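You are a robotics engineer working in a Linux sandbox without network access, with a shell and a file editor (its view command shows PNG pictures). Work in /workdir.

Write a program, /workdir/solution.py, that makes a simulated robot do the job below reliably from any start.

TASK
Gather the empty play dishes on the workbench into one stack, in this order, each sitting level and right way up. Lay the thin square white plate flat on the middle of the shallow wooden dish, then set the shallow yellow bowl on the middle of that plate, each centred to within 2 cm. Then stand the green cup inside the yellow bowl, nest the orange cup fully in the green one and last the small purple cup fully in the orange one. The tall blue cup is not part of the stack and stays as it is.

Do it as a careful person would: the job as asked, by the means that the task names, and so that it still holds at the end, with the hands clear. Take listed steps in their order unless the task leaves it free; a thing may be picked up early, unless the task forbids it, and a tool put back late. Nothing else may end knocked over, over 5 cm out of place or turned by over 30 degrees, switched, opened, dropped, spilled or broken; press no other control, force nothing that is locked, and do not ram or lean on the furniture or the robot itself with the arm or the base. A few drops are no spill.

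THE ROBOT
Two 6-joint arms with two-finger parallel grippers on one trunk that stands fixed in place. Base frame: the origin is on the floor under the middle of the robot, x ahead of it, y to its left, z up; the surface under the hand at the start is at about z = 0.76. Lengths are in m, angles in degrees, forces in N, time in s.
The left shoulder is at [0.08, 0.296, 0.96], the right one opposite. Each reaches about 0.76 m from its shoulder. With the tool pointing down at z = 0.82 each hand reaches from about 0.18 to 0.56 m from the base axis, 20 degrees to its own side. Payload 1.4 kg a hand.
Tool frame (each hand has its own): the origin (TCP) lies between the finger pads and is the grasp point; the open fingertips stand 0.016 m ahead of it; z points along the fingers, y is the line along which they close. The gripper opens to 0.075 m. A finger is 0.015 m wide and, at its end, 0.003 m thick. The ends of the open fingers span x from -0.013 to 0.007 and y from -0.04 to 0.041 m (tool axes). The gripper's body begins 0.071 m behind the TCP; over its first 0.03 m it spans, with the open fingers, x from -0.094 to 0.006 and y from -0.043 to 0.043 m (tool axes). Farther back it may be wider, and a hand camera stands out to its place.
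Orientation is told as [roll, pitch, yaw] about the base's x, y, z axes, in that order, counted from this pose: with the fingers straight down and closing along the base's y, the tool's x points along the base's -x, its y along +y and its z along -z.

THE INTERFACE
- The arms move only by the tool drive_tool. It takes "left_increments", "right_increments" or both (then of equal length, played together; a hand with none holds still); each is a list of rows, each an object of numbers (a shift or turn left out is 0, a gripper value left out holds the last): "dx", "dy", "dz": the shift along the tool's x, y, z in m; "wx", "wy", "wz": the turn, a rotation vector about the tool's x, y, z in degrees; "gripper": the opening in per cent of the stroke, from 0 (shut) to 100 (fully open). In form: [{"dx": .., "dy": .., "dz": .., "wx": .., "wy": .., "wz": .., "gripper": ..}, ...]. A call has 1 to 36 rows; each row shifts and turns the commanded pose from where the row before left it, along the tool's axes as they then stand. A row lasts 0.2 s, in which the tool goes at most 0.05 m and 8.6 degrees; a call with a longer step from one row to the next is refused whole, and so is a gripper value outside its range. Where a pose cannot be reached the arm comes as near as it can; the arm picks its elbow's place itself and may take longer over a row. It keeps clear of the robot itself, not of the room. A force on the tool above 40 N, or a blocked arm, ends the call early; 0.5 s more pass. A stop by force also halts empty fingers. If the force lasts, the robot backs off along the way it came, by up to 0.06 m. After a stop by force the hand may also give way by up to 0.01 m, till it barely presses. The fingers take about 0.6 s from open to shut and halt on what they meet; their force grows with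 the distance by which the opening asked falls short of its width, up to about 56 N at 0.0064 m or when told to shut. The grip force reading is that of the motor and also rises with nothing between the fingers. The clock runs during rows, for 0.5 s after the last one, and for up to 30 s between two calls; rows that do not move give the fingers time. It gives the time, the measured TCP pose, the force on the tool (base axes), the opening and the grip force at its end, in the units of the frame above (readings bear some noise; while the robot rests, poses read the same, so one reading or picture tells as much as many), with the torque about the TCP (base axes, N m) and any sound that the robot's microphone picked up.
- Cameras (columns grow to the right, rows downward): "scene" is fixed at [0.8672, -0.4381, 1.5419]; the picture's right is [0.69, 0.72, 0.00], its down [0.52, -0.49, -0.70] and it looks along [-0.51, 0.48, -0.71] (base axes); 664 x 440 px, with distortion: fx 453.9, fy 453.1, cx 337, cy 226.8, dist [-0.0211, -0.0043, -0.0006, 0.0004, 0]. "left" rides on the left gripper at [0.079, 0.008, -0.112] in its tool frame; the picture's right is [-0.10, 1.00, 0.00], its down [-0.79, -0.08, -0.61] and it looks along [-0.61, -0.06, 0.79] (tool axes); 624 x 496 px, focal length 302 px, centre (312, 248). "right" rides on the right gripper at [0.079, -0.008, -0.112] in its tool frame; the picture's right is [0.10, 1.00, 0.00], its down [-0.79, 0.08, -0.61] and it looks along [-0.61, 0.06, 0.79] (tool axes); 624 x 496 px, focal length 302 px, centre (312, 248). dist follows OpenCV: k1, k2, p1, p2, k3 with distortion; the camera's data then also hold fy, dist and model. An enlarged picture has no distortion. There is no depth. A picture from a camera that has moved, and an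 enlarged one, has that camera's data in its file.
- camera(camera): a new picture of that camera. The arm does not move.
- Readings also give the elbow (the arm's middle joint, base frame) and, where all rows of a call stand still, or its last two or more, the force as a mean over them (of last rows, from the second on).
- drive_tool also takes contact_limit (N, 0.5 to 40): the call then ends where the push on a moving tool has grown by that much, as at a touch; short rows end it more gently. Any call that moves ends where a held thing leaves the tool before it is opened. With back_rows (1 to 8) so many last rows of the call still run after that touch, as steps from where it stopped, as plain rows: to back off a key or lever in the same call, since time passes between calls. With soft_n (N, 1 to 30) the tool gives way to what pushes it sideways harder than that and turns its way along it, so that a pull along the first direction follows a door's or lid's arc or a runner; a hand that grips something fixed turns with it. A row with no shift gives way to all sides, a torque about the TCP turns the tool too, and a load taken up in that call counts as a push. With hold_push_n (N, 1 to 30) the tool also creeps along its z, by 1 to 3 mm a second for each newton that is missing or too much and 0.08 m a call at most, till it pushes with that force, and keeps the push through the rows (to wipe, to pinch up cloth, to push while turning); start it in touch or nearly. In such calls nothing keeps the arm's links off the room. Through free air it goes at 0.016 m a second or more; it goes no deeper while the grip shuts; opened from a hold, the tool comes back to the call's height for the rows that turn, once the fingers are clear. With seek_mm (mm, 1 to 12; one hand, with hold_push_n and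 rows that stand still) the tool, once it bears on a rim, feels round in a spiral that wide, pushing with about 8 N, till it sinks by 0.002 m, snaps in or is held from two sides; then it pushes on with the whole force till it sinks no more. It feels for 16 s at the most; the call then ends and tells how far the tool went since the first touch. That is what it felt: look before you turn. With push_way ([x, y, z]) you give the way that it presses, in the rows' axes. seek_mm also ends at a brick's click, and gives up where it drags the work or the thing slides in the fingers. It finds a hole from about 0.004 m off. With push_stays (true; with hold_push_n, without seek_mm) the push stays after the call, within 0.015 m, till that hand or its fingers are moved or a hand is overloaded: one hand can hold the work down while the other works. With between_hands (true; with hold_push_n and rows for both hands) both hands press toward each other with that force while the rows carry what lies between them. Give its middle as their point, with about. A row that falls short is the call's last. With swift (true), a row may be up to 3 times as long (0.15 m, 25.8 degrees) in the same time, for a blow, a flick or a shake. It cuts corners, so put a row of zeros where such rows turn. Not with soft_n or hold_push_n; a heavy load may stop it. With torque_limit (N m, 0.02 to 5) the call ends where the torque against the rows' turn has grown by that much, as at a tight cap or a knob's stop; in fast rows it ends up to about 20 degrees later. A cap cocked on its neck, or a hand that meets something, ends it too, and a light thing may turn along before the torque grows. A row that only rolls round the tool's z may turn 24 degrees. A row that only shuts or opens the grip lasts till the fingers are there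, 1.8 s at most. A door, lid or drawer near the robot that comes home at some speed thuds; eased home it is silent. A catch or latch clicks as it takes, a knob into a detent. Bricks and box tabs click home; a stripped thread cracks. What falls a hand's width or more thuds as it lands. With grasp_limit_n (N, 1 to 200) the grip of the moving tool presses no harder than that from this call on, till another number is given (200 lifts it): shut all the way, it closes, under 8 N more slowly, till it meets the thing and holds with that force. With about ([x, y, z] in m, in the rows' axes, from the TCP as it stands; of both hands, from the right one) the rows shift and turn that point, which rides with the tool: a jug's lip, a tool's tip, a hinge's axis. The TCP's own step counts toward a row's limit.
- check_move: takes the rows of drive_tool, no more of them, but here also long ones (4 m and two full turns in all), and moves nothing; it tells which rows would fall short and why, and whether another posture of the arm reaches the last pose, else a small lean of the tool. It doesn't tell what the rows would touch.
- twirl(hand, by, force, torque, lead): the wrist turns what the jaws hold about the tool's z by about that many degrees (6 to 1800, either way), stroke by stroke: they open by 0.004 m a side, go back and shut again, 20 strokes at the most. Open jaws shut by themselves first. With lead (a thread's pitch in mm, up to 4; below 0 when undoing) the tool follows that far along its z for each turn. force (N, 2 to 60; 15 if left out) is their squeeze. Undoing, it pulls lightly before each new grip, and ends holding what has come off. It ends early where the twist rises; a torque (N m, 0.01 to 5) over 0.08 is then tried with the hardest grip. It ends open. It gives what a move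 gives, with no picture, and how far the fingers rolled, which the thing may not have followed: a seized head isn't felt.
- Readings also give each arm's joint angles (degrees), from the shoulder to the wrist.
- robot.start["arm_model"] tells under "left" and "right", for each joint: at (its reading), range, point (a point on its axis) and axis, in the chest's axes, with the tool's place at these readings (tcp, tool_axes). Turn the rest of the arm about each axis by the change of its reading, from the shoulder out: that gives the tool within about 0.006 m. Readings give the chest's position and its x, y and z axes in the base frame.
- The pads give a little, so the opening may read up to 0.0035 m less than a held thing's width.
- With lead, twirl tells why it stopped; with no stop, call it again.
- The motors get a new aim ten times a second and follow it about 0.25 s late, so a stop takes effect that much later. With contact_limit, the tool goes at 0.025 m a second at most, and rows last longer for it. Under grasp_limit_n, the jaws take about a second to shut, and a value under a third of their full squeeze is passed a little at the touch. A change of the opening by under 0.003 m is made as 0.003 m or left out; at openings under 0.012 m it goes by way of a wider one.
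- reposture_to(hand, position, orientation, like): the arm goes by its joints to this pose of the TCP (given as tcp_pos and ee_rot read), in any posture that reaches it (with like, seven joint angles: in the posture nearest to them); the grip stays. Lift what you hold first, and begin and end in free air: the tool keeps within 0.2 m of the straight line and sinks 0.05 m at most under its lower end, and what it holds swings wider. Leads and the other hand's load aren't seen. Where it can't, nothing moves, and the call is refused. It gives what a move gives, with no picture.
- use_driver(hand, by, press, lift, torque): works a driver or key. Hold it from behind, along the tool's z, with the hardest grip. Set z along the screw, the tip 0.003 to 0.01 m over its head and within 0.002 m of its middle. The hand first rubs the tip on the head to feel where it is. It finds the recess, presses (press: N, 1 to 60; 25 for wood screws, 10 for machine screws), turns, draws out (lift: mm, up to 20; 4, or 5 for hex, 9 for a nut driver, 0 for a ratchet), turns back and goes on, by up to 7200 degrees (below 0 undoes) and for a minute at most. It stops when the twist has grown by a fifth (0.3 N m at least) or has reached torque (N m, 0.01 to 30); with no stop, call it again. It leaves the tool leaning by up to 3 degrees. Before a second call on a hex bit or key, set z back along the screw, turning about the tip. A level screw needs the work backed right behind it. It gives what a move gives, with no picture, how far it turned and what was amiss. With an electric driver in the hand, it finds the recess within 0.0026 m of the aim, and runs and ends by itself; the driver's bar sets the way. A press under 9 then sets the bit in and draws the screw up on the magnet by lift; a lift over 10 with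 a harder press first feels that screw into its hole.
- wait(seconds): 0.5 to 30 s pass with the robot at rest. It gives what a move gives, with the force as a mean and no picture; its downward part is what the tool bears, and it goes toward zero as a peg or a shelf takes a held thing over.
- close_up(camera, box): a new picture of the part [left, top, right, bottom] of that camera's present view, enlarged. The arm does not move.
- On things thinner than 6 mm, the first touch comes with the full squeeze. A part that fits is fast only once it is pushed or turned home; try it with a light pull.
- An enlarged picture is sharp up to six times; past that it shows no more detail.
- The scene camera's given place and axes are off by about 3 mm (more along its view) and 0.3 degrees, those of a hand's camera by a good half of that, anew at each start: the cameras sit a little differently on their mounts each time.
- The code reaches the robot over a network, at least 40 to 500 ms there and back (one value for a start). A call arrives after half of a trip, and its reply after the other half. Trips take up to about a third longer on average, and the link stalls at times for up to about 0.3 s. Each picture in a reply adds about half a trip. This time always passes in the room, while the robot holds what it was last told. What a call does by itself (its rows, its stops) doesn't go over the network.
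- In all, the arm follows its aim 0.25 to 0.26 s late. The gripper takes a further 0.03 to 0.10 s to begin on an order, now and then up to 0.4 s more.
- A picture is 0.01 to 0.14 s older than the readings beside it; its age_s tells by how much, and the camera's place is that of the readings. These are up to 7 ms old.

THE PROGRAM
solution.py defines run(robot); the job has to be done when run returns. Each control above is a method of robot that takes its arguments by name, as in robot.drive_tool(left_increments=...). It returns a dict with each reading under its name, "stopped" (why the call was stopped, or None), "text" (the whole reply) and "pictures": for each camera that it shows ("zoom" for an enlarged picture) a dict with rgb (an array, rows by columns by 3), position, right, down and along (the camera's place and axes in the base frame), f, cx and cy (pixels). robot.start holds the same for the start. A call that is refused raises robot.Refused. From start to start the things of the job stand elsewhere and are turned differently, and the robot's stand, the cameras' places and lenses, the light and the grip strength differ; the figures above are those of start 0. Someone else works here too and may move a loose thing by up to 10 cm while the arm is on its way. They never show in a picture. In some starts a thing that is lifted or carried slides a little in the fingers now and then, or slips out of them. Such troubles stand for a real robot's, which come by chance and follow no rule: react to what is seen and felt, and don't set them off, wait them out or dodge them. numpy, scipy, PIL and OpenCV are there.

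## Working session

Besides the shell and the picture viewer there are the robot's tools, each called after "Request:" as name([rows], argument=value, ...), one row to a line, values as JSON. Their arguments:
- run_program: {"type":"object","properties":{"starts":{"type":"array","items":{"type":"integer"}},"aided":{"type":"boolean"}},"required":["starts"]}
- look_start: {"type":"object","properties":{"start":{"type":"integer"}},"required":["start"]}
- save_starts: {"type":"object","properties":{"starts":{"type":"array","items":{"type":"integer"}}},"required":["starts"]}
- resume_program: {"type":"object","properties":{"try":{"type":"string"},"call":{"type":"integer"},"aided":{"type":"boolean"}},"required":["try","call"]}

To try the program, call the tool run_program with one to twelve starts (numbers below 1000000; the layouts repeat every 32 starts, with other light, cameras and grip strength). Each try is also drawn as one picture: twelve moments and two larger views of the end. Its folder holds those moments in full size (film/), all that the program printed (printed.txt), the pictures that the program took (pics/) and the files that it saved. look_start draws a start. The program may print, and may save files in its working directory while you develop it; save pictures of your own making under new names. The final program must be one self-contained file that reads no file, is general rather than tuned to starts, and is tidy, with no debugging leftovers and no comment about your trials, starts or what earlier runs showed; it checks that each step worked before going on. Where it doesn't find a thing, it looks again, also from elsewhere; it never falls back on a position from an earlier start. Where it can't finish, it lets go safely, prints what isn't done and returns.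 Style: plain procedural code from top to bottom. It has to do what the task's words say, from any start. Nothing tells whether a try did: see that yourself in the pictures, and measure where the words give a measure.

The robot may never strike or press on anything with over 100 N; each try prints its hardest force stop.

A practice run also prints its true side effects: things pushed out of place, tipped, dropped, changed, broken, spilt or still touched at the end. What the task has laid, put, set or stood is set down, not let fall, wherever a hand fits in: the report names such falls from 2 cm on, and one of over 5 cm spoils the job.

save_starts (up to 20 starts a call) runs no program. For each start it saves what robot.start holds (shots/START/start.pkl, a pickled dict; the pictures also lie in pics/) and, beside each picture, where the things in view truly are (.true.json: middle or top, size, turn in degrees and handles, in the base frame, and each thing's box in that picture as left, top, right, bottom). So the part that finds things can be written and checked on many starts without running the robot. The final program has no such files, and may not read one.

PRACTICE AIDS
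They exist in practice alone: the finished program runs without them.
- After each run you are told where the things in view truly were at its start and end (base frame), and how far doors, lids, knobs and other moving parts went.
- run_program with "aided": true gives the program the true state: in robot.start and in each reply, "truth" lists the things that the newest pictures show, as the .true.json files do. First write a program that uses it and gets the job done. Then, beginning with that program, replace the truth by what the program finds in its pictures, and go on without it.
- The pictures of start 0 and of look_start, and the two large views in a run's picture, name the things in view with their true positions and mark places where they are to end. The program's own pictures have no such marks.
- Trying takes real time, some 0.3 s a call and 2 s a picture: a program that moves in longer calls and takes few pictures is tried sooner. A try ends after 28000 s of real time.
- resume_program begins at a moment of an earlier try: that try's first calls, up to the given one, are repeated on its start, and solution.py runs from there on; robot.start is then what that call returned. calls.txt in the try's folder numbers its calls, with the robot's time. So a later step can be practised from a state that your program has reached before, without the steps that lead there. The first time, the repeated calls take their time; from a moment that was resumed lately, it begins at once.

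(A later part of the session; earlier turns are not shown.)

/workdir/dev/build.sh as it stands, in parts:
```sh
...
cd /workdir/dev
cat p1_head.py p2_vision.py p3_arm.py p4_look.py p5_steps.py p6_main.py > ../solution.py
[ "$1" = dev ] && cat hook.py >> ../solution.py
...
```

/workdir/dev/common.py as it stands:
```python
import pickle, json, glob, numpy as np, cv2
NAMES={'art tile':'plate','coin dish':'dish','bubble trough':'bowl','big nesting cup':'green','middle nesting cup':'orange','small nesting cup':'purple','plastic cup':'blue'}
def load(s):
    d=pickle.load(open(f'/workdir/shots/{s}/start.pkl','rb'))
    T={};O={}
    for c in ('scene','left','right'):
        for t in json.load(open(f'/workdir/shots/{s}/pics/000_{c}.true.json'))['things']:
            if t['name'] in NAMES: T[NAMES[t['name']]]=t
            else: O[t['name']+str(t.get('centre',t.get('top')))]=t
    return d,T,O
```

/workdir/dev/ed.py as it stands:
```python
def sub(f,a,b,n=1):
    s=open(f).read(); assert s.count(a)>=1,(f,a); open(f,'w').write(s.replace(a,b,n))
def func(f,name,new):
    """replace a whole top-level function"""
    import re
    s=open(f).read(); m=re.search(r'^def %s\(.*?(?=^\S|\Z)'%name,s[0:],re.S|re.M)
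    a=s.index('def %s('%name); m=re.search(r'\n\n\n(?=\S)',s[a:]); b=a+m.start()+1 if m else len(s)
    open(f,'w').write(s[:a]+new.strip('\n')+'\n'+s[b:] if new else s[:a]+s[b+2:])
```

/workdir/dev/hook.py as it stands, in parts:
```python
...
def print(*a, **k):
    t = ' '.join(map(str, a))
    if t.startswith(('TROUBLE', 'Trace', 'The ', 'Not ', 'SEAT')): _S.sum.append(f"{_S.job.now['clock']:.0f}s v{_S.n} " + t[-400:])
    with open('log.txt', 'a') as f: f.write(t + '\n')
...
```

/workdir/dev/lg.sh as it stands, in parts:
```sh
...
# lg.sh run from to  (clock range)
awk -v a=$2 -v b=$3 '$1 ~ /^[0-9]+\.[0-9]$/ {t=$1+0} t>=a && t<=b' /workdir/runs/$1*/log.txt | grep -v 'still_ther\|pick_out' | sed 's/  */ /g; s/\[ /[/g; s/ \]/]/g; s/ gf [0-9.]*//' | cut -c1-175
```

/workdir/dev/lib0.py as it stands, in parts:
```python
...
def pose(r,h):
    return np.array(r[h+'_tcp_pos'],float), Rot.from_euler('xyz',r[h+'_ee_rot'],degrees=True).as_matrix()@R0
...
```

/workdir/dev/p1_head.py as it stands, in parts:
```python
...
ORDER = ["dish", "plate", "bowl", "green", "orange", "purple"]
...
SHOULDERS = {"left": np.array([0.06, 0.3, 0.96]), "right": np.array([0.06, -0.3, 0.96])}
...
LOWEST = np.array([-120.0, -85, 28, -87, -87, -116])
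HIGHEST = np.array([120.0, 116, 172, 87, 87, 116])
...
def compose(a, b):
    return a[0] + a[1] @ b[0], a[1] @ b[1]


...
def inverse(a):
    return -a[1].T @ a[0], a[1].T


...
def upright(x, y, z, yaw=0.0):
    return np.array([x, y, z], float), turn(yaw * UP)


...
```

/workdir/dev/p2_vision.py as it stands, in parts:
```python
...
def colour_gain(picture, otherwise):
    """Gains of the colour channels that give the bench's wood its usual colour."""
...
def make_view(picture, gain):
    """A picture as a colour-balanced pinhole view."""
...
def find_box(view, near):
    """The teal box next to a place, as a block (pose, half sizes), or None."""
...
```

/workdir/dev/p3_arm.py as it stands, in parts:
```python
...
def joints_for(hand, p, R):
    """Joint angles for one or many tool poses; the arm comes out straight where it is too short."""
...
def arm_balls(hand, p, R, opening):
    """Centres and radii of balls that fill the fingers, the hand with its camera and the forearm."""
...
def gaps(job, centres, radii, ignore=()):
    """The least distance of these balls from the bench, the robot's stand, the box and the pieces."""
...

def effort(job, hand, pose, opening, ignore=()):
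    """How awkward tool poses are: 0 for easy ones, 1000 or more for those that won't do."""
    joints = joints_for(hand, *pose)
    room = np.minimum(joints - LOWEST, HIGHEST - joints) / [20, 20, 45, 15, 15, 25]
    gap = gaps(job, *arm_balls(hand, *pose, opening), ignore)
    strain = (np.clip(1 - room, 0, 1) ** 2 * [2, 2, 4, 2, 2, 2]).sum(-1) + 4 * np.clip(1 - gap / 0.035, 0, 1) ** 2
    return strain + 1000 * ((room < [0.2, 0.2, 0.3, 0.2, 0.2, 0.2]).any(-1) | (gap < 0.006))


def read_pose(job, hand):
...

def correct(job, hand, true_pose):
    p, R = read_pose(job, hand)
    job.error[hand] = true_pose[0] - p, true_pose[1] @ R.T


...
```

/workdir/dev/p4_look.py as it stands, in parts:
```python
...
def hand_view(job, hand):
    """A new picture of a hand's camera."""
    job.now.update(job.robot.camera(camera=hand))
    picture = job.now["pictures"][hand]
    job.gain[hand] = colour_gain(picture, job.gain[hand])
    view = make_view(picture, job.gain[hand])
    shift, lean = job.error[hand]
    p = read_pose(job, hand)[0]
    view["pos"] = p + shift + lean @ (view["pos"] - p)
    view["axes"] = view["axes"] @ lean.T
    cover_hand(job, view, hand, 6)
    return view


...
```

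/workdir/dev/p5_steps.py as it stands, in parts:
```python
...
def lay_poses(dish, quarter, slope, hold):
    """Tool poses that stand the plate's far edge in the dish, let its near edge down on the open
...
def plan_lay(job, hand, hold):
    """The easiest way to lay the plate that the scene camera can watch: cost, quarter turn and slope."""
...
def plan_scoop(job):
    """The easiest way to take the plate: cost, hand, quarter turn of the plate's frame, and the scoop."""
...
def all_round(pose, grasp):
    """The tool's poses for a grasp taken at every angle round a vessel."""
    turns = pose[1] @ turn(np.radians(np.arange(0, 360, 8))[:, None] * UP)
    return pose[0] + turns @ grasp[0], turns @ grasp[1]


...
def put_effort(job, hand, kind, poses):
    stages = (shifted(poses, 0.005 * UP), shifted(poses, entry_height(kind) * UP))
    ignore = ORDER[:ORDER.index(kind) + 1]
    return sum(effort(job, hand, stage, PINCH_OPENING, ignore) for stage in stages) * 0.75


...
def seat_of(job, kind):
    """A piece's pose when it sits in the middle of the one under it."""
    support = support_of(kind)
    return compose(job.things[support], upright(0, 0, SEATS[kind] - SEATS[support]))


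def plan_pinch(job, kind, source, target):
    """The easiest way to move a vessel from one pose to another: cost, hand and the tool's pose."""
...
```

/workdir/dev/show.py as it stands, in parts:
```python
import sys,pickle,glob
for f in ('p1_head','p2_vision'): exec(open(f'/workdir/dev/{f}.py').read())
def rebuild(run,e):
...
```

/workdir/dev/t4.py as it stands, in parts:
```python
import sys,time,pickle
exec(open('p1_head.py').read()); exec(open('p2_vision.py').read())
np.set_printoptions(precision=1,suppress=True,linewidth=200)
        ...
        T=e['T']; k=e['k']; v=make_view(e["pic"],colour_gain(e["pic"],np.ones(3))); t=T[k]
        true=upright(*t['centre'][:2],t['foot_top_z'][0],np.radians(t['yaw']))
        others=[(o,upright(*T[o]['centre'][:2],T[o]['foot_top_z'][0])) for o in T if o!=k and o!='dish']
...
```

```bash
cd /workdir/dev; python3 - <<'E'
from ed import *
func('p3_arm.py','effort','''
def effort(job, hand, pose, opening, ignore=()):
    """How awkward tool poses are: 0 for easy ones, 1000 or more for those that won't do."""
    joints = joints_for(hand, *as_read(job, hand, pose))
    room = np.minimum(joints - LOWEST, HIGHEST - joints) / [20, 20, 55, 24, 20, 25]
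    gap = gaps(job, *arm_balls(hand, *pose, opening), ignore)
    strain = (np.clip(1 - room, 0, 1) ** 2 * [3, 3, 8, 6, 4, 3]).sum(-1) + 4 * np.clip(1 - gap / 0.035, 0, 1) ** 2
    return strain + 1000 * ((room < 0.12).any(-1) | (gap < 0.006))
''')
sub('p3_arm.py','''def correct(job''','''def as_read(job, hand, pose):
    """What the readings show when the tool truly is at this pose."""
    shift, lean = job.error[hand]
    return pose[0] - shift, lean.T @ pose[1]


def correct(job''')
E
cat > t6.py <<'E'
import time,sys
for f in ('p1_head','p2_vision','p3_arm','p4_look','p5_steps'): exec(open(f'/workdir/dev/{f}.py').read())
from common import load
np.set_printoptions(precision=0,suppress=True,linewidth=220)
def m(hand,pose):
    q=joints_for(hand,*pose); r=np.minimum(q-LOWEST,HIGHEST-q); return f"{q[2]:3.0f}/{np.delete(r,2).min():2.0f}"
for s in range(32):
    d,T,O=load(s); pic=d['pictures']['scene']; v=make_view(pic,colour_gain(pic,np.ones(3)))
    job=SimpleNamespace(scene=v,things={k:upright(*t['centre'][:2],t['foot_top_z'][0],np.radians(t['yaw'])) for k,t in T.items()},held=None,tried=[])
    job.error = {hand: (np.zeros(3), np.eye(3)) for hand in SHOULDERS}
    job.box=find_box(v,job.things['dish'][0]); t0=time.time()
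    cost,hand,q,(under,cl)=plan_scoop(job)
    P=compose(compose(job.things['plate'],upright(0,0,0,q*np.pi/2)),under); z=P[1][:,2]
    c2,q2,sl=plan_lay(job,hand,inverse(cl)); st=lay_poses(job.things['dish'],q2,sl,inverse(cl))[0]; pl=compose(st,inverse(cl))
    line=f"{s:2d} {hand[0]}{cost:3.0f} p{np.degrees(np.arcsin(-z[2])):2.0f} {m(hand,P)} s{np.degrees(sl):.0f} {m(hand,st)}"
    for k in ORDER[1:]:
        if k!='plate':
            t0=time.time(); cost,hand,pose=plan_pinch(job,k,job.things[k],seat_of(job,k))
            ps=all_round(seat_of(job,k),compose(inverse(job.things[k]),pose)); i=put_effort(job,hand,k,ps).argmin()
            line+=f" |{hand[0]}{cost:3.0f} t{np.degrees(np.arccos(-pose[1][2,2])):2.0f} {m(hand,pose)} {m(hand,(ps[0][i],ps[1][i]))}"
        job.things[k]=seat_of(job,k)
    print(line)
E
python3 t6.py
```

```text
 0 l  2 p 6  76/28 s54 105/53 |l  0 t20  88/53 108/28 |l  0 t 4  97/40  79/26 |l  1 t13  95/39  82/21 |l  1 t13 100/40  80/21
 1 r  6 p10 135/17 s61  86/73 |l  1 t20  97/28  72/25 |l  3 t44  90/44  78/67 |r  3 t44 109/46  81/70 |r  3 t44  87/67  80/69
 2 l  3 p 6  90/28 s61 113/46 |l  0 t20  93/50  87/52 |l  0 t13 108/27  83/23 |l  1 t13 112/43  81/22 |l  1 t13 114/29  79/22
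 3 l  4 p 6  62/27 s54  89/48 |l  2 t41 111/61  75/61 |r  3 t44  78/63  91/56 |r  1 t13 111/42  83/20 |r  1 t20  82/51  81/46
 4 l  2 p 6  81/27 s61  82/67 |l  3 t41  88/32  69/60 |l  4 t52  98/36  71/61 |r  2 t36 111/60  82/68 |r  2 t36  88/68  82/67
 5 r  1 p 6 109/24 s47  95/65 |l  0 t22  81/54  86/58 |l  1 t28  95/46  83/57 |l  1 t28 116/68  82/56 |l  1 t28 104/36  81/56
 6 r  2 p 6 103/18 s47  88/26 |l  1 t22  88/61  87/27 |l  2 t36 112/62  81/67 |l  2 t36 104/61  80/66 |l  2 t36  99/38  79/66
 7 l  2 p 6  90/28 s61  99/65 |l  0 t20 101/61  86/38 |r  1 t28  84/59  91/58 |r  0 t 4 115/48  92/25 |r  0 t 4 104/25  91/25
 8 l  2 p 6  83/26 s61 114/57 |l  0 t20  89/40  86/54 |l  1 t28  89/53  80/55 |l  1 t28 116/38  79/56 |l  1 t28  91/51  78/55
 9 l  2 p 6  81/27 s61  88/48 |l  0 t20 106/33  85/32 |l  2 t36  94/39  80/67 |l  2 t36 104/42  79/66 |l  2 t36 117/36  78/65
10 l  3 p 6  69/29 s61  84/72 |l  1 t20 100/26  77/21 |l  2 t44 115/40  81/70 |r  1 t28 110/68  86/59 |r  1 t28  90/65  85/58
11 l  3 p 6  69/29 s54  95/44 |l  0 t20  88/53  86/46 |l  0 t 4  99/40  89/34 |l  0 t 4  94/39  89/25 |l  0 t 4 102/40  87/25
12 r  2 p 6 111/28 s47 119/37 |l  0 t20  95/32  79/23 |l  2 t44 106/45  83/67 |l  3 t44 111/53  82/70 |l  3 t44 101/39  82/70
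13 r  7 p10 135/17 s40 118/35 |l  5 t47 105/74  58/52 |l  8 t52 113/48  53/52 |r  2 t36 109/50  77/65 |r  2 t44  86/69  89/74
14 r 12 p22 142/19 s61 140/14 |r  0 t20  97/25  87/29 |r  0 t13  80/24 104/34 |r  0 t 4 114/44 104/39 |r  0 t 4  93/39 101/38
15 l  2 p 6  96/30 s54 109/31 |l  0 t20  95/50  89/53 |l  1 t28 114/58  83/57 |r  1 t13  97/41  79/20 |l  1 t28 119/34  80/56
16 l  2 p 6  80/30 s54  95/33 |r  0 t20  89/40  90/48 |l  2 t36 116/54  76/64 |r  0 t 4 108/43  93/25 |r  0 t 4  94/41  91/25
17 l  2 p 6  76/28 s54 107/55 |l  0 t20  92/56  89/25 |r  2 t36  87/65  84/67 |r  2 t36 113/54  82/68 |r  2 t36 112/63  82/67
18 l  2 p 6  76/27 s61 116/67 |l  0 t20 114/61  85/50 |l  0 t 4  96/27  79/25 |l  1 t13 114/31  82/20 |l  1 t13 109/27  80/20
19 l  3 p 6  59/28 s54 107/67 |l  0 t20  89/54  87/37 |l  2 t36 103/35  85/68 |l  2 t36  96/35  83/68 |l  2 t36 115/56  83/68
20 r  6 p10 135/17 s47  89/62 |l  0 t20  83/50  82/32 |l  2 t36 117/37  78/65 |l  2 t36 113/62  76/65 |l  2 t36  94/51  75/64
21 l  2 p 6  96/26 s61 107/41 |l  0 t20  88/52  98/32 |l  1 t28  90/47  83/57 |l  1 t28 114/62  82/57 |l  1 t28 116/70  81/56
22 r  1 p 6 109/24 s54  89/48 |l  1 t28  87/62  75/46 |l  3 t44 112/51  78/68 |r  2 t44  91/41  84/71 |l  3 t44 101/39  76/67
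23 r  2 p10 115/18 s54 110/57 |l  0 t20  89/54  84/51 |l  1 t13 113/46  76/25 |l  1 t28 102/51  87/59 |l  1 t28  99/38  86/58
24 l  1 p 6  96/26 s47 107/61 |l  1 t20  94/58  74/26 |l  2 t44  91/43  80/69 |r  2 t36 110/41  88/70 |r  2 t36  84/70  87/70
25 l  2 p 6  88/29 s54 118/70 |l  0 t20 105/61  90/56 |l  1 t13 109/29  74/26 |l  1 t28 112/67  86/58 |l  1 t28 110/39  85/58
26 l  3 p 6 101/27 s61 117/55 |l  0 t20 100/52  90/45 |l  0 t 4  94/40  89/36 |l  0 t 4 112/45  98/30 |l  0 t 4 116/26  94/39
27 l  2 p 6  76/27 s54  93/41 |r  0 t22  82/44 118/53 |l  2 t44  90/47  81/69 |r  0 t 4 102/39  93/27 |r  0 t 4  85/25  91/28
28 l  1 p 6  95/27 s47 104/34 |l  0 t20  89/54 111/27 |l  0 t 4  94/41  82/27 |l  0 t13 116/43  84/22 |l  0 t13 113/42  82/23
29 l  1 p 6  83/26 s54  81/64 |l  4 t55  90/45  75/58 |l  6 t52 122/36  59/55 |r  4 t52  94/40  77/64 |r  4 t52  89/60  76/64
30 l  2 p 6  67/27 s61  78/53 |l  3 t34  89/71  65/52 |l  4 t52 117/37  76/64 |r  2 t36 114/44  87/69 |r  3 t44  75/63  95/64
31 l  2 p 6  76/28 s40  96/51 |l  3 t41 101/40  69/60 |l  4 t52  99/41  70/61 |r  2 t44 100/45  84/72 |r  2 t44  90/50  84/71
```

```bash
cd /workdir/dev; for r in 013_start2 013_start3; do echo == $r; grep -n "let_go:drive" ../runs/$r/log.txt | sed -n 3p | cut -d: -f1 | while read n; do sed -n "$((n-19)),$((n+5))p" ../runs/$r/log.txt | sed 's/  */ /g; s/\[ /[/g; s/ \]/]/g; s/ gf [0-9.]*//; s/ F \[[^]]*\]//; s/stack_vessel://' | cut -c1-130 | awk '!/check_hold|seated/ || !seen[$1 $2]++' | grep -v still_th; done; done; grep -h "SEAT dbg" ../runs/013*/log.txt | awk 'NR%4==1 || NR%4==0'
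```

```text
== 013_start2
 v047 sight green a 0.77 s 0.79 dp [2.2 0.2 0.6] dr [1.2 0.9 20.6] | true [477. 6. 806.] tilt 5 err [-1.6 1.1 0.7]
 error left [-2.1 -1.4 -3.2] [3. -1.2 1.1]
 224.2 reach l rows 2 at [447.9 17.7 900.1] miss [-0. 0.1 0.5] open 4.8 q [-28 47 58 73 -7 -94] 
 v048 check_hold orange a 0.76 s 0.66 dp [-0.7 -1. 1.5] dr [0.4 1.2 22.] | true [481. 11. 874.] tilt 5 err [-4.6 -0.7 -0.1]
 v048 sight green a 0.87 s 0.68 dp [-0.3 -0.6 -0.5] dr [1.2 1.3 21.6] | true [477. 6. 806.] tilt 5 err [-3.9 0.4 -0.4]
 error left [-1.9 -0.8 -2.7] [3. -1.2 1.1]
 226.7 reach l rows 6 at [447.1 16.1 865.7] miss [1.2 0.6 0.5] open 4.8 q [-28 47 65 66 -7 -95] 
 v049 check_hold orange a 0.88 s 0.66 dp [0.8 0.7 -1.1] dr [1.9 0.9 21.9] | true [481. 10. 839.] tilt 5 err [-4. -0.4 -1.9]
 v049 sight green a 0.87 s 0.67 dp [-1.2 -1.6 -0.6] dr [1.2 1.2 23.4] | true [477. 6. 806.] tilt 5 err [-4.9 -0.5 -0.4]
 error left [-0.5 0.6 -2.1] [3.1 -1.1 1.1]
 228.6 reach l rows 3 at [445.9 14.6 864.] miss [-0. -0.9 2.7] open 4.8 q [-29 47 65 65 -7 -95] 
 229.6 reach l rows 2 at [444.2 15.9 857.5] miss [-1.7 0.4 -3.8] open 4.8 q [-29 47 68 63 -7 -95] 
 230.8 reach l rows 3 at [445.6 14.7 861.] miss [-0.3 -0.8 -0.3] open 4.8 q [-29 47 66 64 -7 -95] 
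 232.0 drive l rows 3 at [446.4 14.9 854.1] miss [0.8 -0.3 -1.2] open 4.8 q [-29 48 67 63 -7 -95] 
 232.9 let_go:release l rows 2 at [446. 15. 853.9] miss [0.4 -0.2 -1.4] open 5.2 q [-29 48 67 63 -7 -95] 
 233.9 let_go:release l rows 2 at [445.8 14.9 853.5] miss [0.2 -0.3 -1.8] open 5.6 q [-29 48 67 63 -7 -95] 
 235.9 let_go:release l rows 5 at [445.1 14.8 852.8] miss [-0.5 -0.4 -2.5] open 25.9 q [-29 48 67 63 -7 -95] 
 237.7 let_go:drive l rows 6 at [446.5 14.7 895.7] miss [1.4 -0.1 2.9] open 25.9 q [-29 47 60 72 -7 -95] 
 247.1 park:travel l rows 41 at [285. 525.1 1068.7] miss [-1.4 -1.2 -0.] open 25.9 q [46 3 81 74 -2 1] 
 v051 seated orange a 0.86 s 0.70 dp [12.2 -2.4 0.3] dr [-1.9 -0.2 6.] | true [490. 5. 808.] tilt 7 err [-4.7 0.8 0.4]
== 013_start3
 v052 check_hold orange a 0.93 s 0.69 dp [0.4 -0.9 0.9] dr [0.4 0. 0.] | true [534. -129. 868.] tilt 5 err [0.4 3. 7.8]
 v052 sight green a 0.62 s 0.68 dp [-0.5 -1.2 6.3] dr [-1.4 -1.4 1.6] | true [535. -128. 807.] tilt 2 err [2.4 2.2 5.9]
 error right [2.9 2.9 -1.6] [-2.4 4.4 0.3]
 305.3 reach r rows 3 at [499.2 -129.7 902.9] miss [-0.8 -1.7 -0.2] open 3.9 q [16 33 80 54 -1 92] 
 306.6 reach r rows 2 at [500.5 -127.5 904.4] miss [0.5 0.5 1.3] open 3.9 q [16 33 80 54 -1 92] 
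 v053 check_hold orange a 0.96 s 0.69 dp [-1.1 1.8 1.1] dr [0.3 -0.2 -0.9] | true [533. -128. 872.] tilt 7 err [1. 4. 3.1]
 v053 sight green a 0.71 s 0.69 dp [-1.2 0.3 4.5] dr [-1.4 -1.1 -1.] | true [535. -128. 807.] tilt 2 err [1.9 3.7 4.1]
 error right [6.5 -0.6 -5.5] [-1. 5.5 0.5]
 309.7 reach r rows 6 at [503.2 -129.9 862.5] miss [0.3 -1.3 -0.4] open 3.9 q [17 34 87 46 -2 93] 
 v054 check_hold orange a 0.86 s 0.60 dp [0.7 1.1 1.] dr [-1.1 -1.6 21.4] | true [532. -128. 835.] tilt 8 err [5.6 2.2 -2.3]
 v054 sight green a 0.61 s 0.60 dp [2.9 -2.7 -0.5] dr [-2.6 -0.3 14.3] | true [535. -128. 807.] tilt 2 err [6.4 0.8 -0.9]
 error right [4.1 -0.5 -4.8] [0.6 5.8 0.7]
 312.2 reach r rows 3 at [501.7 -129.2 857.6] miss [-1.3 -0.2 -1.] open 3.9 q [18 35 86 46 -4 94] 
 313.6 drive r rows 3 at [502.9 -129. 852.2] miss [-0.5 -0.1 -0.4] open 3.9 q [17 36 86 46 -4 93] 
 314.9 let_go:release r rows 2 at [503.8 -128.6 852.3] miss [0.4 0.3 -0.3] open 4.3 q [17 36 86 45 -4 93] 
 316.1 let_go:release r rows 2 at [503.7 -128.6 852.2] miss [0.3 0.3 -0.4] open 4.6 q [17 36 86 45 -4 93] 
 318.4 let_go:release r rows 5 at [503.5 -128.5 851.8] miss [0.1 0.4 -0.8] open 26.2 q [17 36 86 45 -4 93] 
 320.4 let_go:drive r rows 6 at [504.8 -127.4 893.] miss [1.3 1.1 1.2] open 26.2 q [17 34 80 53 -4 93] 
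 328.4 park:travel r rows 36 at [283.6 -525.8 1070.4] miss [-2.7 0.6 1.6] open 26.2 q [-48 -6 91 65 5 0] 
 v056 seated orange a 0.90 s 0.70 dp [-1. -1.8 0.8] dr [-1.5 -1.3 6.1] | true [534. -129. 808.] tilt 5 err [2.9 2.3 1.4]
SEAT dbg [ 13. -20.  40.] 61 119.0
SEAT dbg [  9. -10.   0.] 0 120.0
SEAT dbg [18. -5. 41.] 56 77.0
SEAT dbg [10. -5.  0.] 0 74.0
SEAT dbg [-4.  4. 35.] 47 98.0
SEAT dbg [ 4. -5.  0.] 0 94.0
SEAT dbg [10.  7. 37.] 47 -157.0
SEAT dbg [6. 3. 0.] 0 -149.0
SEAT dbg [  1. -23.  41.] 63 89.0
SEAT dbg [  2. -13.   0.] 0 92.0
SEAT dbg [16.  3. 37.] 55 103.0
SEAT dbg [9. 2. 0.] 0 96.0
```

```bash
cd /workdir/dev; grep " 232.0 \| 233.9 " ../runs/013_start2/calls.txt; grep " 178.9 \| 177.5 " ../runs/013_start5/calls.txt; cat > x1.py <<'E'
import numpy as np
N = {'art tile':'plate','bubble trough':'bowl','big nesting cup':'green','middle nesting cup':'orange'}
def run(robot):
    def T(tag):
        r = robot.close_up(camera='scene', box=[0,0,664,440])
        print(tag, r['left_opening'] if 'left_opening' in r else '', [(N[t['name']][0], (np.array(t['centre'])*1000).round().astype(int).tolist(), t['tilt']) for t in r['truth'] if t['name'] in N][:])
    def D(rows, **k):
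        r = robot.drive_tool(left_increments=rows, **k); print('   ', r['clock'], r['left_opening'], r['left_gripper_force'], r['left_tcp_pos'])
    T('start')
    for f in (12, 2):
        D([{'gripper': 0.0}, {'dx': 0.0}], grasp_limit_n=f); T(f)
    for o in (8, 13, 20, 26):
        D([{'gripper': o/0.75}, {'dx': 0.0}]); T(o)
E
cp x1.py ../solution.py
```

```text
139 232.0 s drive_tool
141 233.9 s drive_tool
107 177.5 s drive_tool
108 178.9 s drive_tool
```

Request:
resume_program(try="013_start2", call=139, aided=true)

```text
start 2: the program ran to its end; ended at 239 s after 13 calls; force stops 0; side effects: nest cup is still touched; picture: runs/014_start2/film.png
truly, at the start (base frame, m): art tile middle [0.5, -0.25, 0.862], turned 90.0 degrees; coin dish middle [0.469, 0.018, 0.766], turned 118.0 degrees; bubble trough middle [0.495, 0.2, 0.781], turned 5.0 degrees; big nesting cup middle [0.465, 0.405, 0.79], turned -143.0 degrees; bubble cup top [0.495, 0.2, 0.764], turned 5.0 degrees; middle nesting cup middle [0.314, 0.071, 0.788], turned 68.0 degrees; nest cup top [0.465, 0.405, 0.764], turned -143.0 degrees; small nesting cup middle [0.345, 0.2, 0.786], turned -86.0 degrees; nest cup top [0.314, 0.071, 0.764], turned 68.0 degrees; plastic cup middle [0.5, -0.25, 0.81], turned 90.0 degrees; rechargeable cell middle [0.597, -0.345, 0.791], turned -90.0 degrees; game disc middle [0.64, 0.207, 0.791], turned -90.0 degrees; rechargeable cell middle [0.639, -0.345, 0.791], turned -90.0 degrees; cell tester test button middle [0.61, -0.25, 0.789], slid to -0.0 (shut 0.0, open 0.003); disc stand middle [0.64, 0.207, 0.778], turned 90.0 degrees; cell rack middle [0.66, -0.345, 0.769], turned -90.0 degrees
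truly, at the end (base frame, m): art tile middle [0.478, 0.008, 0.766], turned 120.0 degrees; coin dish middle [0.469, 0.018, 0.766], turned 118.0 degrees; bubble trough middle [0.487, 0.004, 0.789], turned 15.0 degrees; big nesting cup middle [0.487, 0.006, 0.806], turned 167.0 degrees; bubble cup top [0.487, 0.004, 0.772], turned 15.0 degrees; middle nesting cup middle [0.487, 0.006, 0.808], turned -111.0 degrees; nest cup top [0.487, 0.003, 0.78], turned 167.0 degrees; small nesting cup middle [0.345, 0.2, 0.786], turned -86.0 degrees; nest cup top [0.487, 0.003, 0.784], turned -111.0 degrees; disc polisher lid middle [0.656, 0.027, 0.849], turned to -0.0 degrees (shut 0.0, open 100.0); disc polisher middle [0.66, 0.027, 0.801], turned -90.0 degrees; disc polisher crank middle [0.66, -0.073, 0.822], turned to 0.0 degrees (shut 0.0, open 360.0); plastic cup middle [0.5, -0.25, 0.81], turned 90.0 degrees; game disc middle [0.64, 0.207, 0.791], turned -90.0 degrees; disc stand middle [0.64, 0.207, 0.778], turned 90.0 degrees; cell tester test button middle [0.61, -0.25, 0.789], slid to -0.0 (shut 0.0, open 0.003)
truly, parts that move: cell tester test button slides from 0 (shut) to 3 (open) mm: -0 at the start, -0 to -0 on the way, -0 at the end; disc polisher lid turns from 0 (shut) to 100 (open) degrees: -0 at the start, -0 to -0 on the way, -0 at the end; disc polisher crank turns from 0 (shut) to 360 (open) degrees: 0 at the start, 0 to 0 on the way, 0 at the end; counting coin bank reset button slides from 0 (shut) to 3 (open) mm: -0 at the start, -0 to -0 on the way, -0 at the end; cell tester contact flap turns from 0 (shut) to 115 (open) degrees: -0 at the start, -0 to -0 on the way, -0 at the end; orange bench drawer slides from 0 (shut) to 400 (open) mm: 0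 at the start, 0 to 0 on the way, 0 at the end; toy safe number button slides from 0 (shut) to 3 (open) mm: -0 at the start, -0 to -0 on the way, -0 at the end
start  [('p', [478, 8, 766], 0), ('b', [476, 5, 788], 0), ('g', [477, 6, 806], 6), ('o', [479, 7, 827], 6)]
    233.1 0.0052 12.4 [0.4465, 0.0143, 0.8559]
12  [('p', [478, 8, 766], 0), ('b', [476, 5, 788], 0), ('g', [477, 6, 806], 6), ('o', [478, 7, 826], 6)]
    234.2 0.0056 5.7 [0.4461, 0.0145, 0.8556]
2  [('p', [478, 8, 766], 0), ('b', [476, 5, 788], 0), ('g', [477, 6, 806], 6), ('o', [478, 7, 826], 6)]
    235.3 0.007 0.1 [0.4459, 0.0142, 0.8554]
8  [('p', [478, 8, 766], 0), ('b', [480, 6, 789], 0), ('g', [480, 8, 806], 7), ('o', [480, 8, 808], 7)]
    236.6 0.0129 0.0 [0.4457, 0.0144, 0.8547]
13  [('p', [478, 8, 766], 0), ('b', [482, 6, 789], 0), ('g', [482, 8, 806], 7), ('o', [482, 7, 808], 7)]
    238.0 0.02 0.0 [0.4455, 0.0144, 0.8546]
20  [('p', [478, 8, 766], 0), ('b', [485, 5, 789], 0), ('g', [485, 7, 806], 7), ('o', [485, 6, 808], 7)]
    239.3 0.0263 0.0 [0.4454, 0.0144, 0.8546]
26  [('p', [478, 8, 766], 0), ('b', [487, 4, 789], 0), ('g', [487, 6, 806], 7), ('o', [487, 6, 808], 7)]
```

```bash
cd /workdir/dev; python3 show.py 013_start2 48 49 50 2>&1 | tail -1; ls ../runs/014_start2 ../runs/014_start2/film; python3 - <<'E'
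import cv2,numpy as np
a=cv2.imread('/workdir/runs/014_start2/film.png'); print(a.shape)
E
```

```text
../runs/014_start2:
calls.txt
film
film.png
pics
printed.txt
solution.py

../runs/014_start2/film:
00_0s.png
01_21s.png
02_34s.png
03_52s.png
04_72s.png
05_92s.png
06_111s.png
07_131s.png
08_157s.png
09_186s.png
10_208s.png
11_239s.png
(1000, 1280, 3)
```

View /workdir/runs/014_start2/film.png

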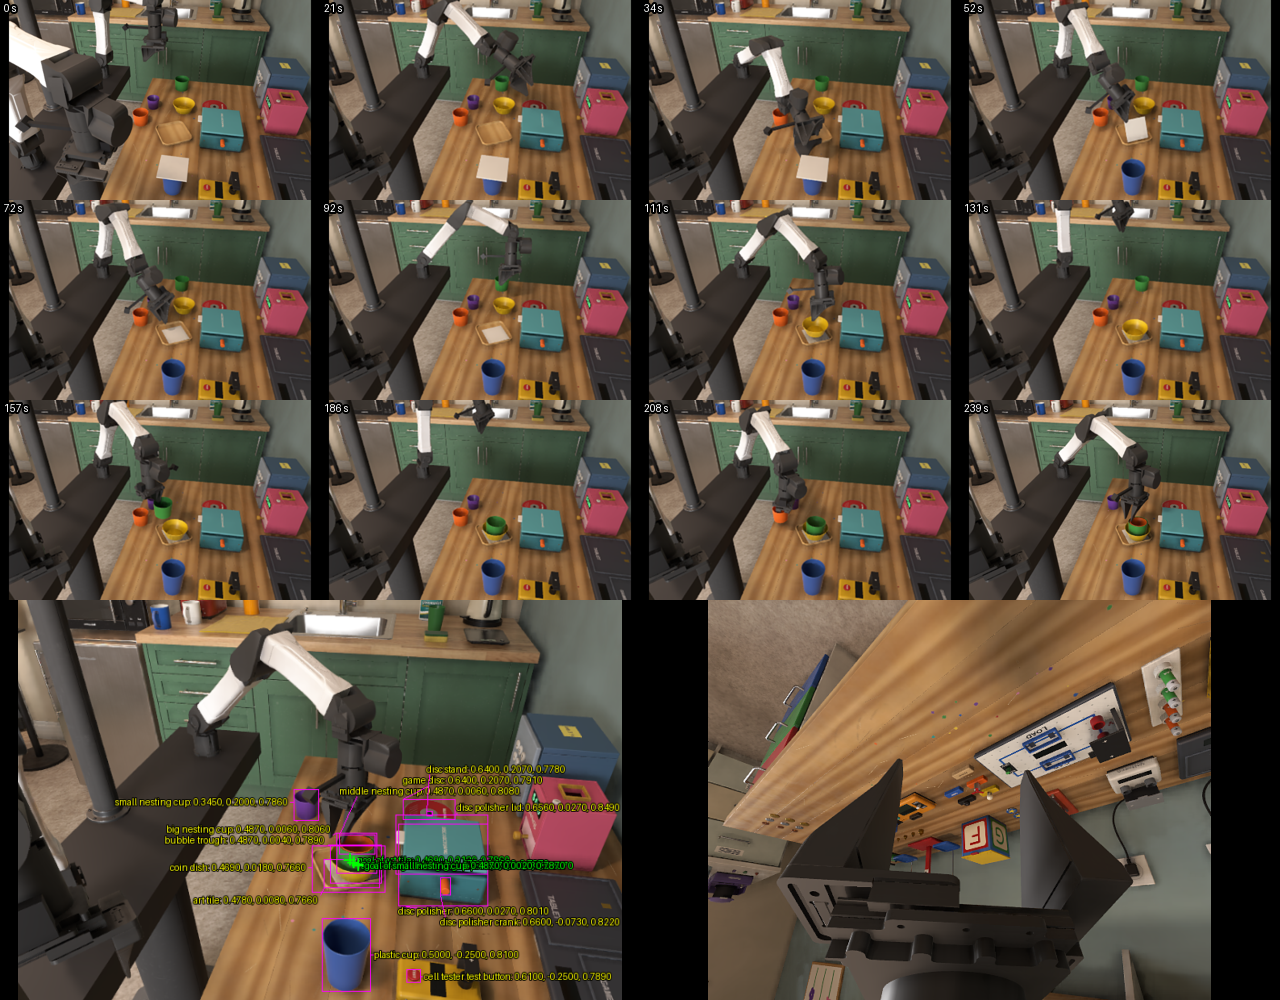

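```bash
cd /workdir/dev; grep -n "lay_plate" ../runs/013_start2/log.txt | tail -9 | cut -c1-150; t=$(grep "lay_plate:release" -B1 ../runs/013_start2/log.txt | grep -o "^ *[0-9.]* lay_plate:drive" | head -1); awk '$2>48 && $2<64' ../runs/013_start2/calls.txt | tr '\n' ';'; cat > x1.py <<'E'
import numpy as np
N = {'art tile':'plate'}
def run(robot):
    def T(tag):
        r = robot.close_up(camera='scene', box=[0,0,664,440])
        print(tag, r['left_opening'], [((np.array(t['centre'])*1000).round().astype(int).tolist(), t['tilt'], t['yaw']) for t in r['truth'] if t['name'] in N], r['left_tcp_pos'])
    def D(rows, **k):
        r = robot.drive_tool(left_increments=rows, **k)
    T('start')
    for f in (12, 2):
        D([{'gripper': 0.0}, {'dx': 0.0}], grasp_limit_n=f); T(f)
    for o in (7, 12, 18, 24, 32, 40, 50, 60, 75):
        D([{'gripper': o/0.75}, {'dx': 0.0}]); T(o)
E
cp x1.py ../solution.py
```

```text
57:  58.9 lay_plate:reach l rows 2 at [430.1   0.3 847.1] miss [-1.  -0.2 -1.1] F [-0.5  0.2 -3.7] open 3.0 gf 52.1 q [-40  25 112   6  15 -69] 
58:  60.1 lay_plate:drive l rows 3 at [432.7  -0.6 844.2] miss [ 1.6 -1.1  1. ] F [-0.4  0.3  2.3] open 3.0 gf 52.1 q [-40  26 113   4  16 -69] 
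60:  61.5 lay_plate:release l rows 2 at [432.7  -0.4 843.9] miss [ 1.6 -0.9  0.7] F [-0.3  0.   1.6] open 3.3 gf 13.3 q [-40  26 113   4  16 -69] 
61:  62.5 lay_plate:release l rows 2 at [432.6   0.3 843.2] miss [ 1.5 -0.2  0. ] F [-0.5 -0.3  1.2] open 3.7 gf 5.2 q [-40  26 113   4  16 -69] 
62:  66.1 lay_plate:release l rows 13 at [432.6   0.5 841.5] miss [ 1.5  0.  -1.7] F [-1.1  0.2  0.7] open 74.7 gf 0.1 q [-40  26 113   4  16 -69] 
64:  68.9 lay_plate:reach l rows 10 at [424.1  12.8 814.7] miss [-0.4 -0.1  4. ] F [-0.2 -0.7  1.8] open 74.7 gf 0.1 q [-39  28 118  -3  15 -69] 
65:  69.9 lay_plate:reach l rows 2 at [424.4  12.6 810.4] miss [-0.1 -0.3 -0.3] F [-0.4 -0.1  2.1] open 74.7 gf 0.1 q [-39  28 118  -3  15 -69] 
67:  72.4 lay_plate:drive l rows 9 at [412.9  38.3 812. ] miss [ 1.5  0.7 -0.7] F [ 2.4 -2.9 -1.6] open 74.7 gf 0.1 q [-37  24 125  -7  14 -67] 
69:  74.2 lay_plate:drive l rows 5 at [409.3  42.  863. ] miss [ 0.2 -0.   0.3] F [ 1.6 -1.4 -3. ] open 74.7 gf 0.0 q [-36  15 123   4  13 -67] 
29 49.5 s drive_tool;30 50.5 s drive_tool;31 52.1 s drive_tool;32 53.7 s drive_tool;33 55.3 s drive_tool;34 55.4 s close_up;35 57.0 s drive_tool;36 57.9 s drive_tool;37 58.9 s drive_tool;38 60.1 s drive_tool;39 60.2 s close_up;40 61.5 s drive_tool;41 62.5 s drive_tool;
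```

Request:
resume_program(try="013_start2", call=39, aided=true)

```text
start 2: the program crashed; ended at 61 s after 1 calls; force stops 0; side effects: tile tipped; tile is still touched; picture: runs/015_start2/film.png
truly, at the start (base frame, m): art tile middle [0.5, -0.25, 0.862], turned 90.0 degrees; coin dish middle [0.469, 0.018, 0.766], turned 118.0 degrees; bubble trough middle [0.495, 0.2, 0.781], turned 5.0 degrees; big nesting cup middle [0.465, 0.405, 0.79], turned -143.0 degrees; bubble cup top [0.495, 0.2, 0.764], turned 5.0 degrees; middle nesting cup middle [0.314, 0.071, 0.788], turned 68.0 degrees; nest cup top [0.465, 0.405, 0.764], turned -143.0 degrees; small nesting cup middle [0.345, 0.2, 0.786], turned -86.0 degrees; nest cup top [0.314, 0.071, 0.764], turned 68.0 degrees; plastic cup middle [0.5, -0.25, 0.81], turned 90.0 degrees; rechargeable cell middle [0.597, -0.345, 0.791], turned -90.0 degrees; game disc middle [0.64, 0.207, 0.791], turned -90.0 degrees; rechargeable cell middle [0.639, -0.345, 0.791], turned -90.0 degrees; cell tester test button middle [0.61, -0.25, 0.789], slid to -0.0 (shut 0.0, open 0.003); disc stand middle [0.64, 0.207, 0.778], turned 90.0 degrees; cell rack middle [0.66, -0.345, 0.769], turned -90.0 degrees
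truly, at the end (base frame, m): art tile middle [0.482, -0.002, 0.806], turned 119.0 degrees; coin dish middle [0.469, 0.018, 0.766], turned 118.0 degrees; bubble trough middle [0.495, 0.2, 0.781], turned 5.0 degrees; big nesting cup middle [0.465, 0.405, 0.79], turned -143.0 degrees; bubble cup top [0.495, 0.2, 0.764], turned 5.0 degrees; middle nesting cup middle [0.314, 0.071, 0.788], turned 68.0 degrees; nest cup top [0.465, 0.405, 0.764], turned -143.0 degrees; small nesting cup middle [0.345, 0.2, 0.786], turned -86.0 degrees; nest cup top [0.314, 0.071, 0.764], turned 68.0 degrees; disc polisher lid middle [0.656, 0.027, 0.849], turned to -0.0 degrees (shut 0.0, open 100.0); disc polisher middle [0.66, 0.027, 0.801], turned -90.0 degrees; disc polisher crank middle [0.66, -0.073, 0.822], turned to 0.0 degrees (shut 0.0, open 360.0); plastic cup middle [0.5, -0.25, 0.81], turned 90.0 degrees; game disc middle [0.64, 0.207, 0.791], turned -90.0 degrees; disc stand middle [0.64, 0.207, 0.778], turned 90.0 degrees; cell tester test button middle [0.61, -0.25, 0.789], slid to -0.0 (shut 0.0, open 0.003)
truly, parts that move: cell tester test button slides from 0 (shut) to 3 (open) mm: -0 at the start, -0 to -0 on the way, -0 at the end; disc polisher lid turns from 0 (shut) to 100 (open) degrees: -0 at the start, -0 to -0 on the way, -0 at the end; disc polisher crank turns from 0 (shut) to 360 (open) degrees: 0 at the start, 0 to 0 on the way, 0 at the end; counting coin bank reset button slides from 0 (shut) to 3 (open) mm: -0 at the start, -0 to -0 on the way, -0 at the end; cell tester contact flap turns from 0 (shut) to 115 (open) degrees: -0 at the start, -0 to -0 on the way, -0 at the end
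Traceback (most recent call last):
  File "solution.py", line 9, in run
    T('start')
    ~^^^^^^^^^
  File "solution.py", line 6, in T
    print(tag, r['left_opening'], [((np.array(t['centre'])*1000).round().astype(int).tolist(), t['tilt'], t['yaw']) for t in r['truth'] if t['name'] in N], r['left_tcp_pos'])
               ~^^^^^^^^^^^^^^^^
KeyError: 'left_opening'
```

```bash
cd /workdir/dev; cat > x1.py <<'E'
import numpy as np
N = {'art tile':'plate'}
def run(robot):
    def T(tag, q):
        r = robot.close_up(camera='scene', box=[0,0,664,440])
        print(tag, q['left_opening'], [((np.array(t['centre'])*1000).round().astype(int).tolist(), t['tilt'], t['yaw']) for t in r['truth'] if t['name'] in N], q['left_tcp_pos'])
    def D(rows, **k):
        return robot.drive_tool(left_increments=rows, **k)
    for f in (12, 2):
        T(f, D([{'gripper': 0.0}, {'dx': 0.0}], grasp_limit_n=f))
    for o in (7, 12, 18, 24, 32, 40, 50, 60, 75):
        T(o, D([{'gripper': o/0.75}, {'dx': 0.0}]))
E
cp x1.py ../solution.py
```

```text
(no output)
```

Request:
resume_program(try="013_start2", call=39, aided=true)

```text
start 2: the program ran to its end; ended at 74 s after 22 calls; force stops 0; side effects: none; picture: runs/016_start2/film.png
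truly, at the start (base frame, m): art tile middle [0.5, -0.25, 0.862], turned 90.0 degrees; coin dish middle [0.469, 0.018, 0.766], turned 118.0 degrees; bubble trough middle [0.495, 0.2, 0.781], turned 5.0 degrees; big nesting cup middle [0.465, 0.405, 0.79], turned -143.0 degrees; bubble cup top [0.495, 0.2, 0.764], turned 5.0 degrees; middle nesting cup middle [0.314, 0.071, 0.788], turned 68.0 degrees; nest cup top [0.465, 0.405, 0.764], turned -143.0 degrees; small nesting cup middle [0.345, 0.2, 0.786], turned -86.0 degrees; nest cup top [0.314, 0.071, 0.764], turned 68.0 degrees; plastic cup middle [0.5, -0.25, 0.81], turned 90.0 degrees; rechargeable cell middle [0.597, -0.345, 0.791], turned -90.0 degrees; game disc middle [0.64, 0.207, 0.791], turned -90.0 degrees; rechargeable cell middle [0.639, -0.345, 0.791], turned -90.0 degrees; cell tester test button middle [0.61, -0.25, 0.789], slid to -0.0 (shut 0.0, open 0.003); disc stand middle [0.64, 0.207, 0.778], turned 90.0 degrees; cell rack middle [0.66, -0.345, 0.769], turned -90.0 degrees
truly, at the end (base frame, m): art tile middle [0.477, 0.008, 0.766], turned 120.0 degrees; coin dish middle [0.469, 0.018, 0.766], turned 118.0 degrees; bubble trough middle [0.495, 0.2, 0.781], turned 5.0 degrees; big nesting cup middle [0.465, 0.405, 0.79], turned -143.0 degrees; bubble cup top [0.495, 0.2, 0.764], turned 5.0 degrees; middle nesting cup middle [0.314, 0.071, 0.788], turned 68.0 degrees; nest cup top [0.465, 0.405, 0.764], turned -143.0 degrees; small nesting cup middle [0.345, 0.2, 0.786], turned -86.0 degrees; nest cup top [0.314, 0.071, 0.764], turned 68.0 degrees; disc polisher lid middle [0.656, 0.027, 0.849], turned to -0.0 degrees (shut 0.0, open 100.0); disc polisher middle [0.66, 0.027, 0.801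], turned -90.0 degrees; disc polisher crank middle [0.66, -0.073, 0.822], turned to 0.0 degrees (shut 0.0, open 360.0); plastic cup middle [0.5, -0.25, 0.81], turned 90.0 degrees; game disc middle [0.64, 0.207, 0.791], turned -90.0 degrees; disc stand middle [0.64, 0.207, 0.778], turned 90.0 degrees; cell tester test button middle [0.61, -0.25, 0.789], slid to -0.0 (shut 0.0, open 0.003)
truly, parts that move: cell tester test button slides from 0 (shut) to 3 (open) mm: -0 at the start, -0 to -0 on the way, -0 at the end; disc polisher lid turns from 0 (shut) to 100 (open) degrees: -0 at the start, -0 to -0 on the way, -0 at the end; disc polisher crank turns from 0 (shut) to 360 (open) degrees: 0 at the start, 0 to 0 on the way, 0 at the end
12 0.0033 [([482, -2, 806], 61, 119.0)] [0.4327, -0.0014, 0.8489]
2 0.0037 [([481, -2, 805], 61, 119.0)] [0.4323, -0.0006, 0.8479]
7 0.0078 [([482, -5, 801], 53, 125.0)] [0.4324, -0.0001, 0.8477]
12 0.0115 [([482, -5, 801], 52, 125.0)] [0.4323, -0.0007, 0.8479]
18 0.0178 [([482, -4, 800], 50, 125.0)] [0.4326, -0.0002, 0.8478]
24 0.0237 [([481, -3, 799], 48, 125.0)] [0.4325, -0.0002, 0.8475]
32 0.0314 [([480, -1, 797], 45, 124.0)] [0.4325, -0.0002, 0.8475]
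40 0.0396 [([480, 0, 795], 42, 124.0)] [0.4325, -0.0002, 0.8474]
50 0.0496 [([477, 8, 766], 0, 120.0)] [0.4325, -0.0002, 0.8474]
60 0.0596 [([477, 8, 766], 0, 120.0)] [0.4326, -0.0004, 0.8474]
75 0.0747 [([477, 8, 766], 0, 120.0)] [0.4326, -0.0003, 0.8474]
```

```bash
cd /workdir/dev; python3 - <<'E'
import subprocess,cv2,numpy as np
ims=[]
for r,v in (('013_start5',['49','50','51']),('013_start3',['52','53','54'])):
    subprocess.run(['python3','zoomfit.py',r]+v); ims.append(cv2.imread('/tmp/a.png'))
a=np.vstack(ims); cv2.imwrite('/tmp/a.png',cv2.resize(a,None,fx=0.8,fy=0.8,interpolation=cv2.INTER_AREA))
E
```

```text
(no output)
```

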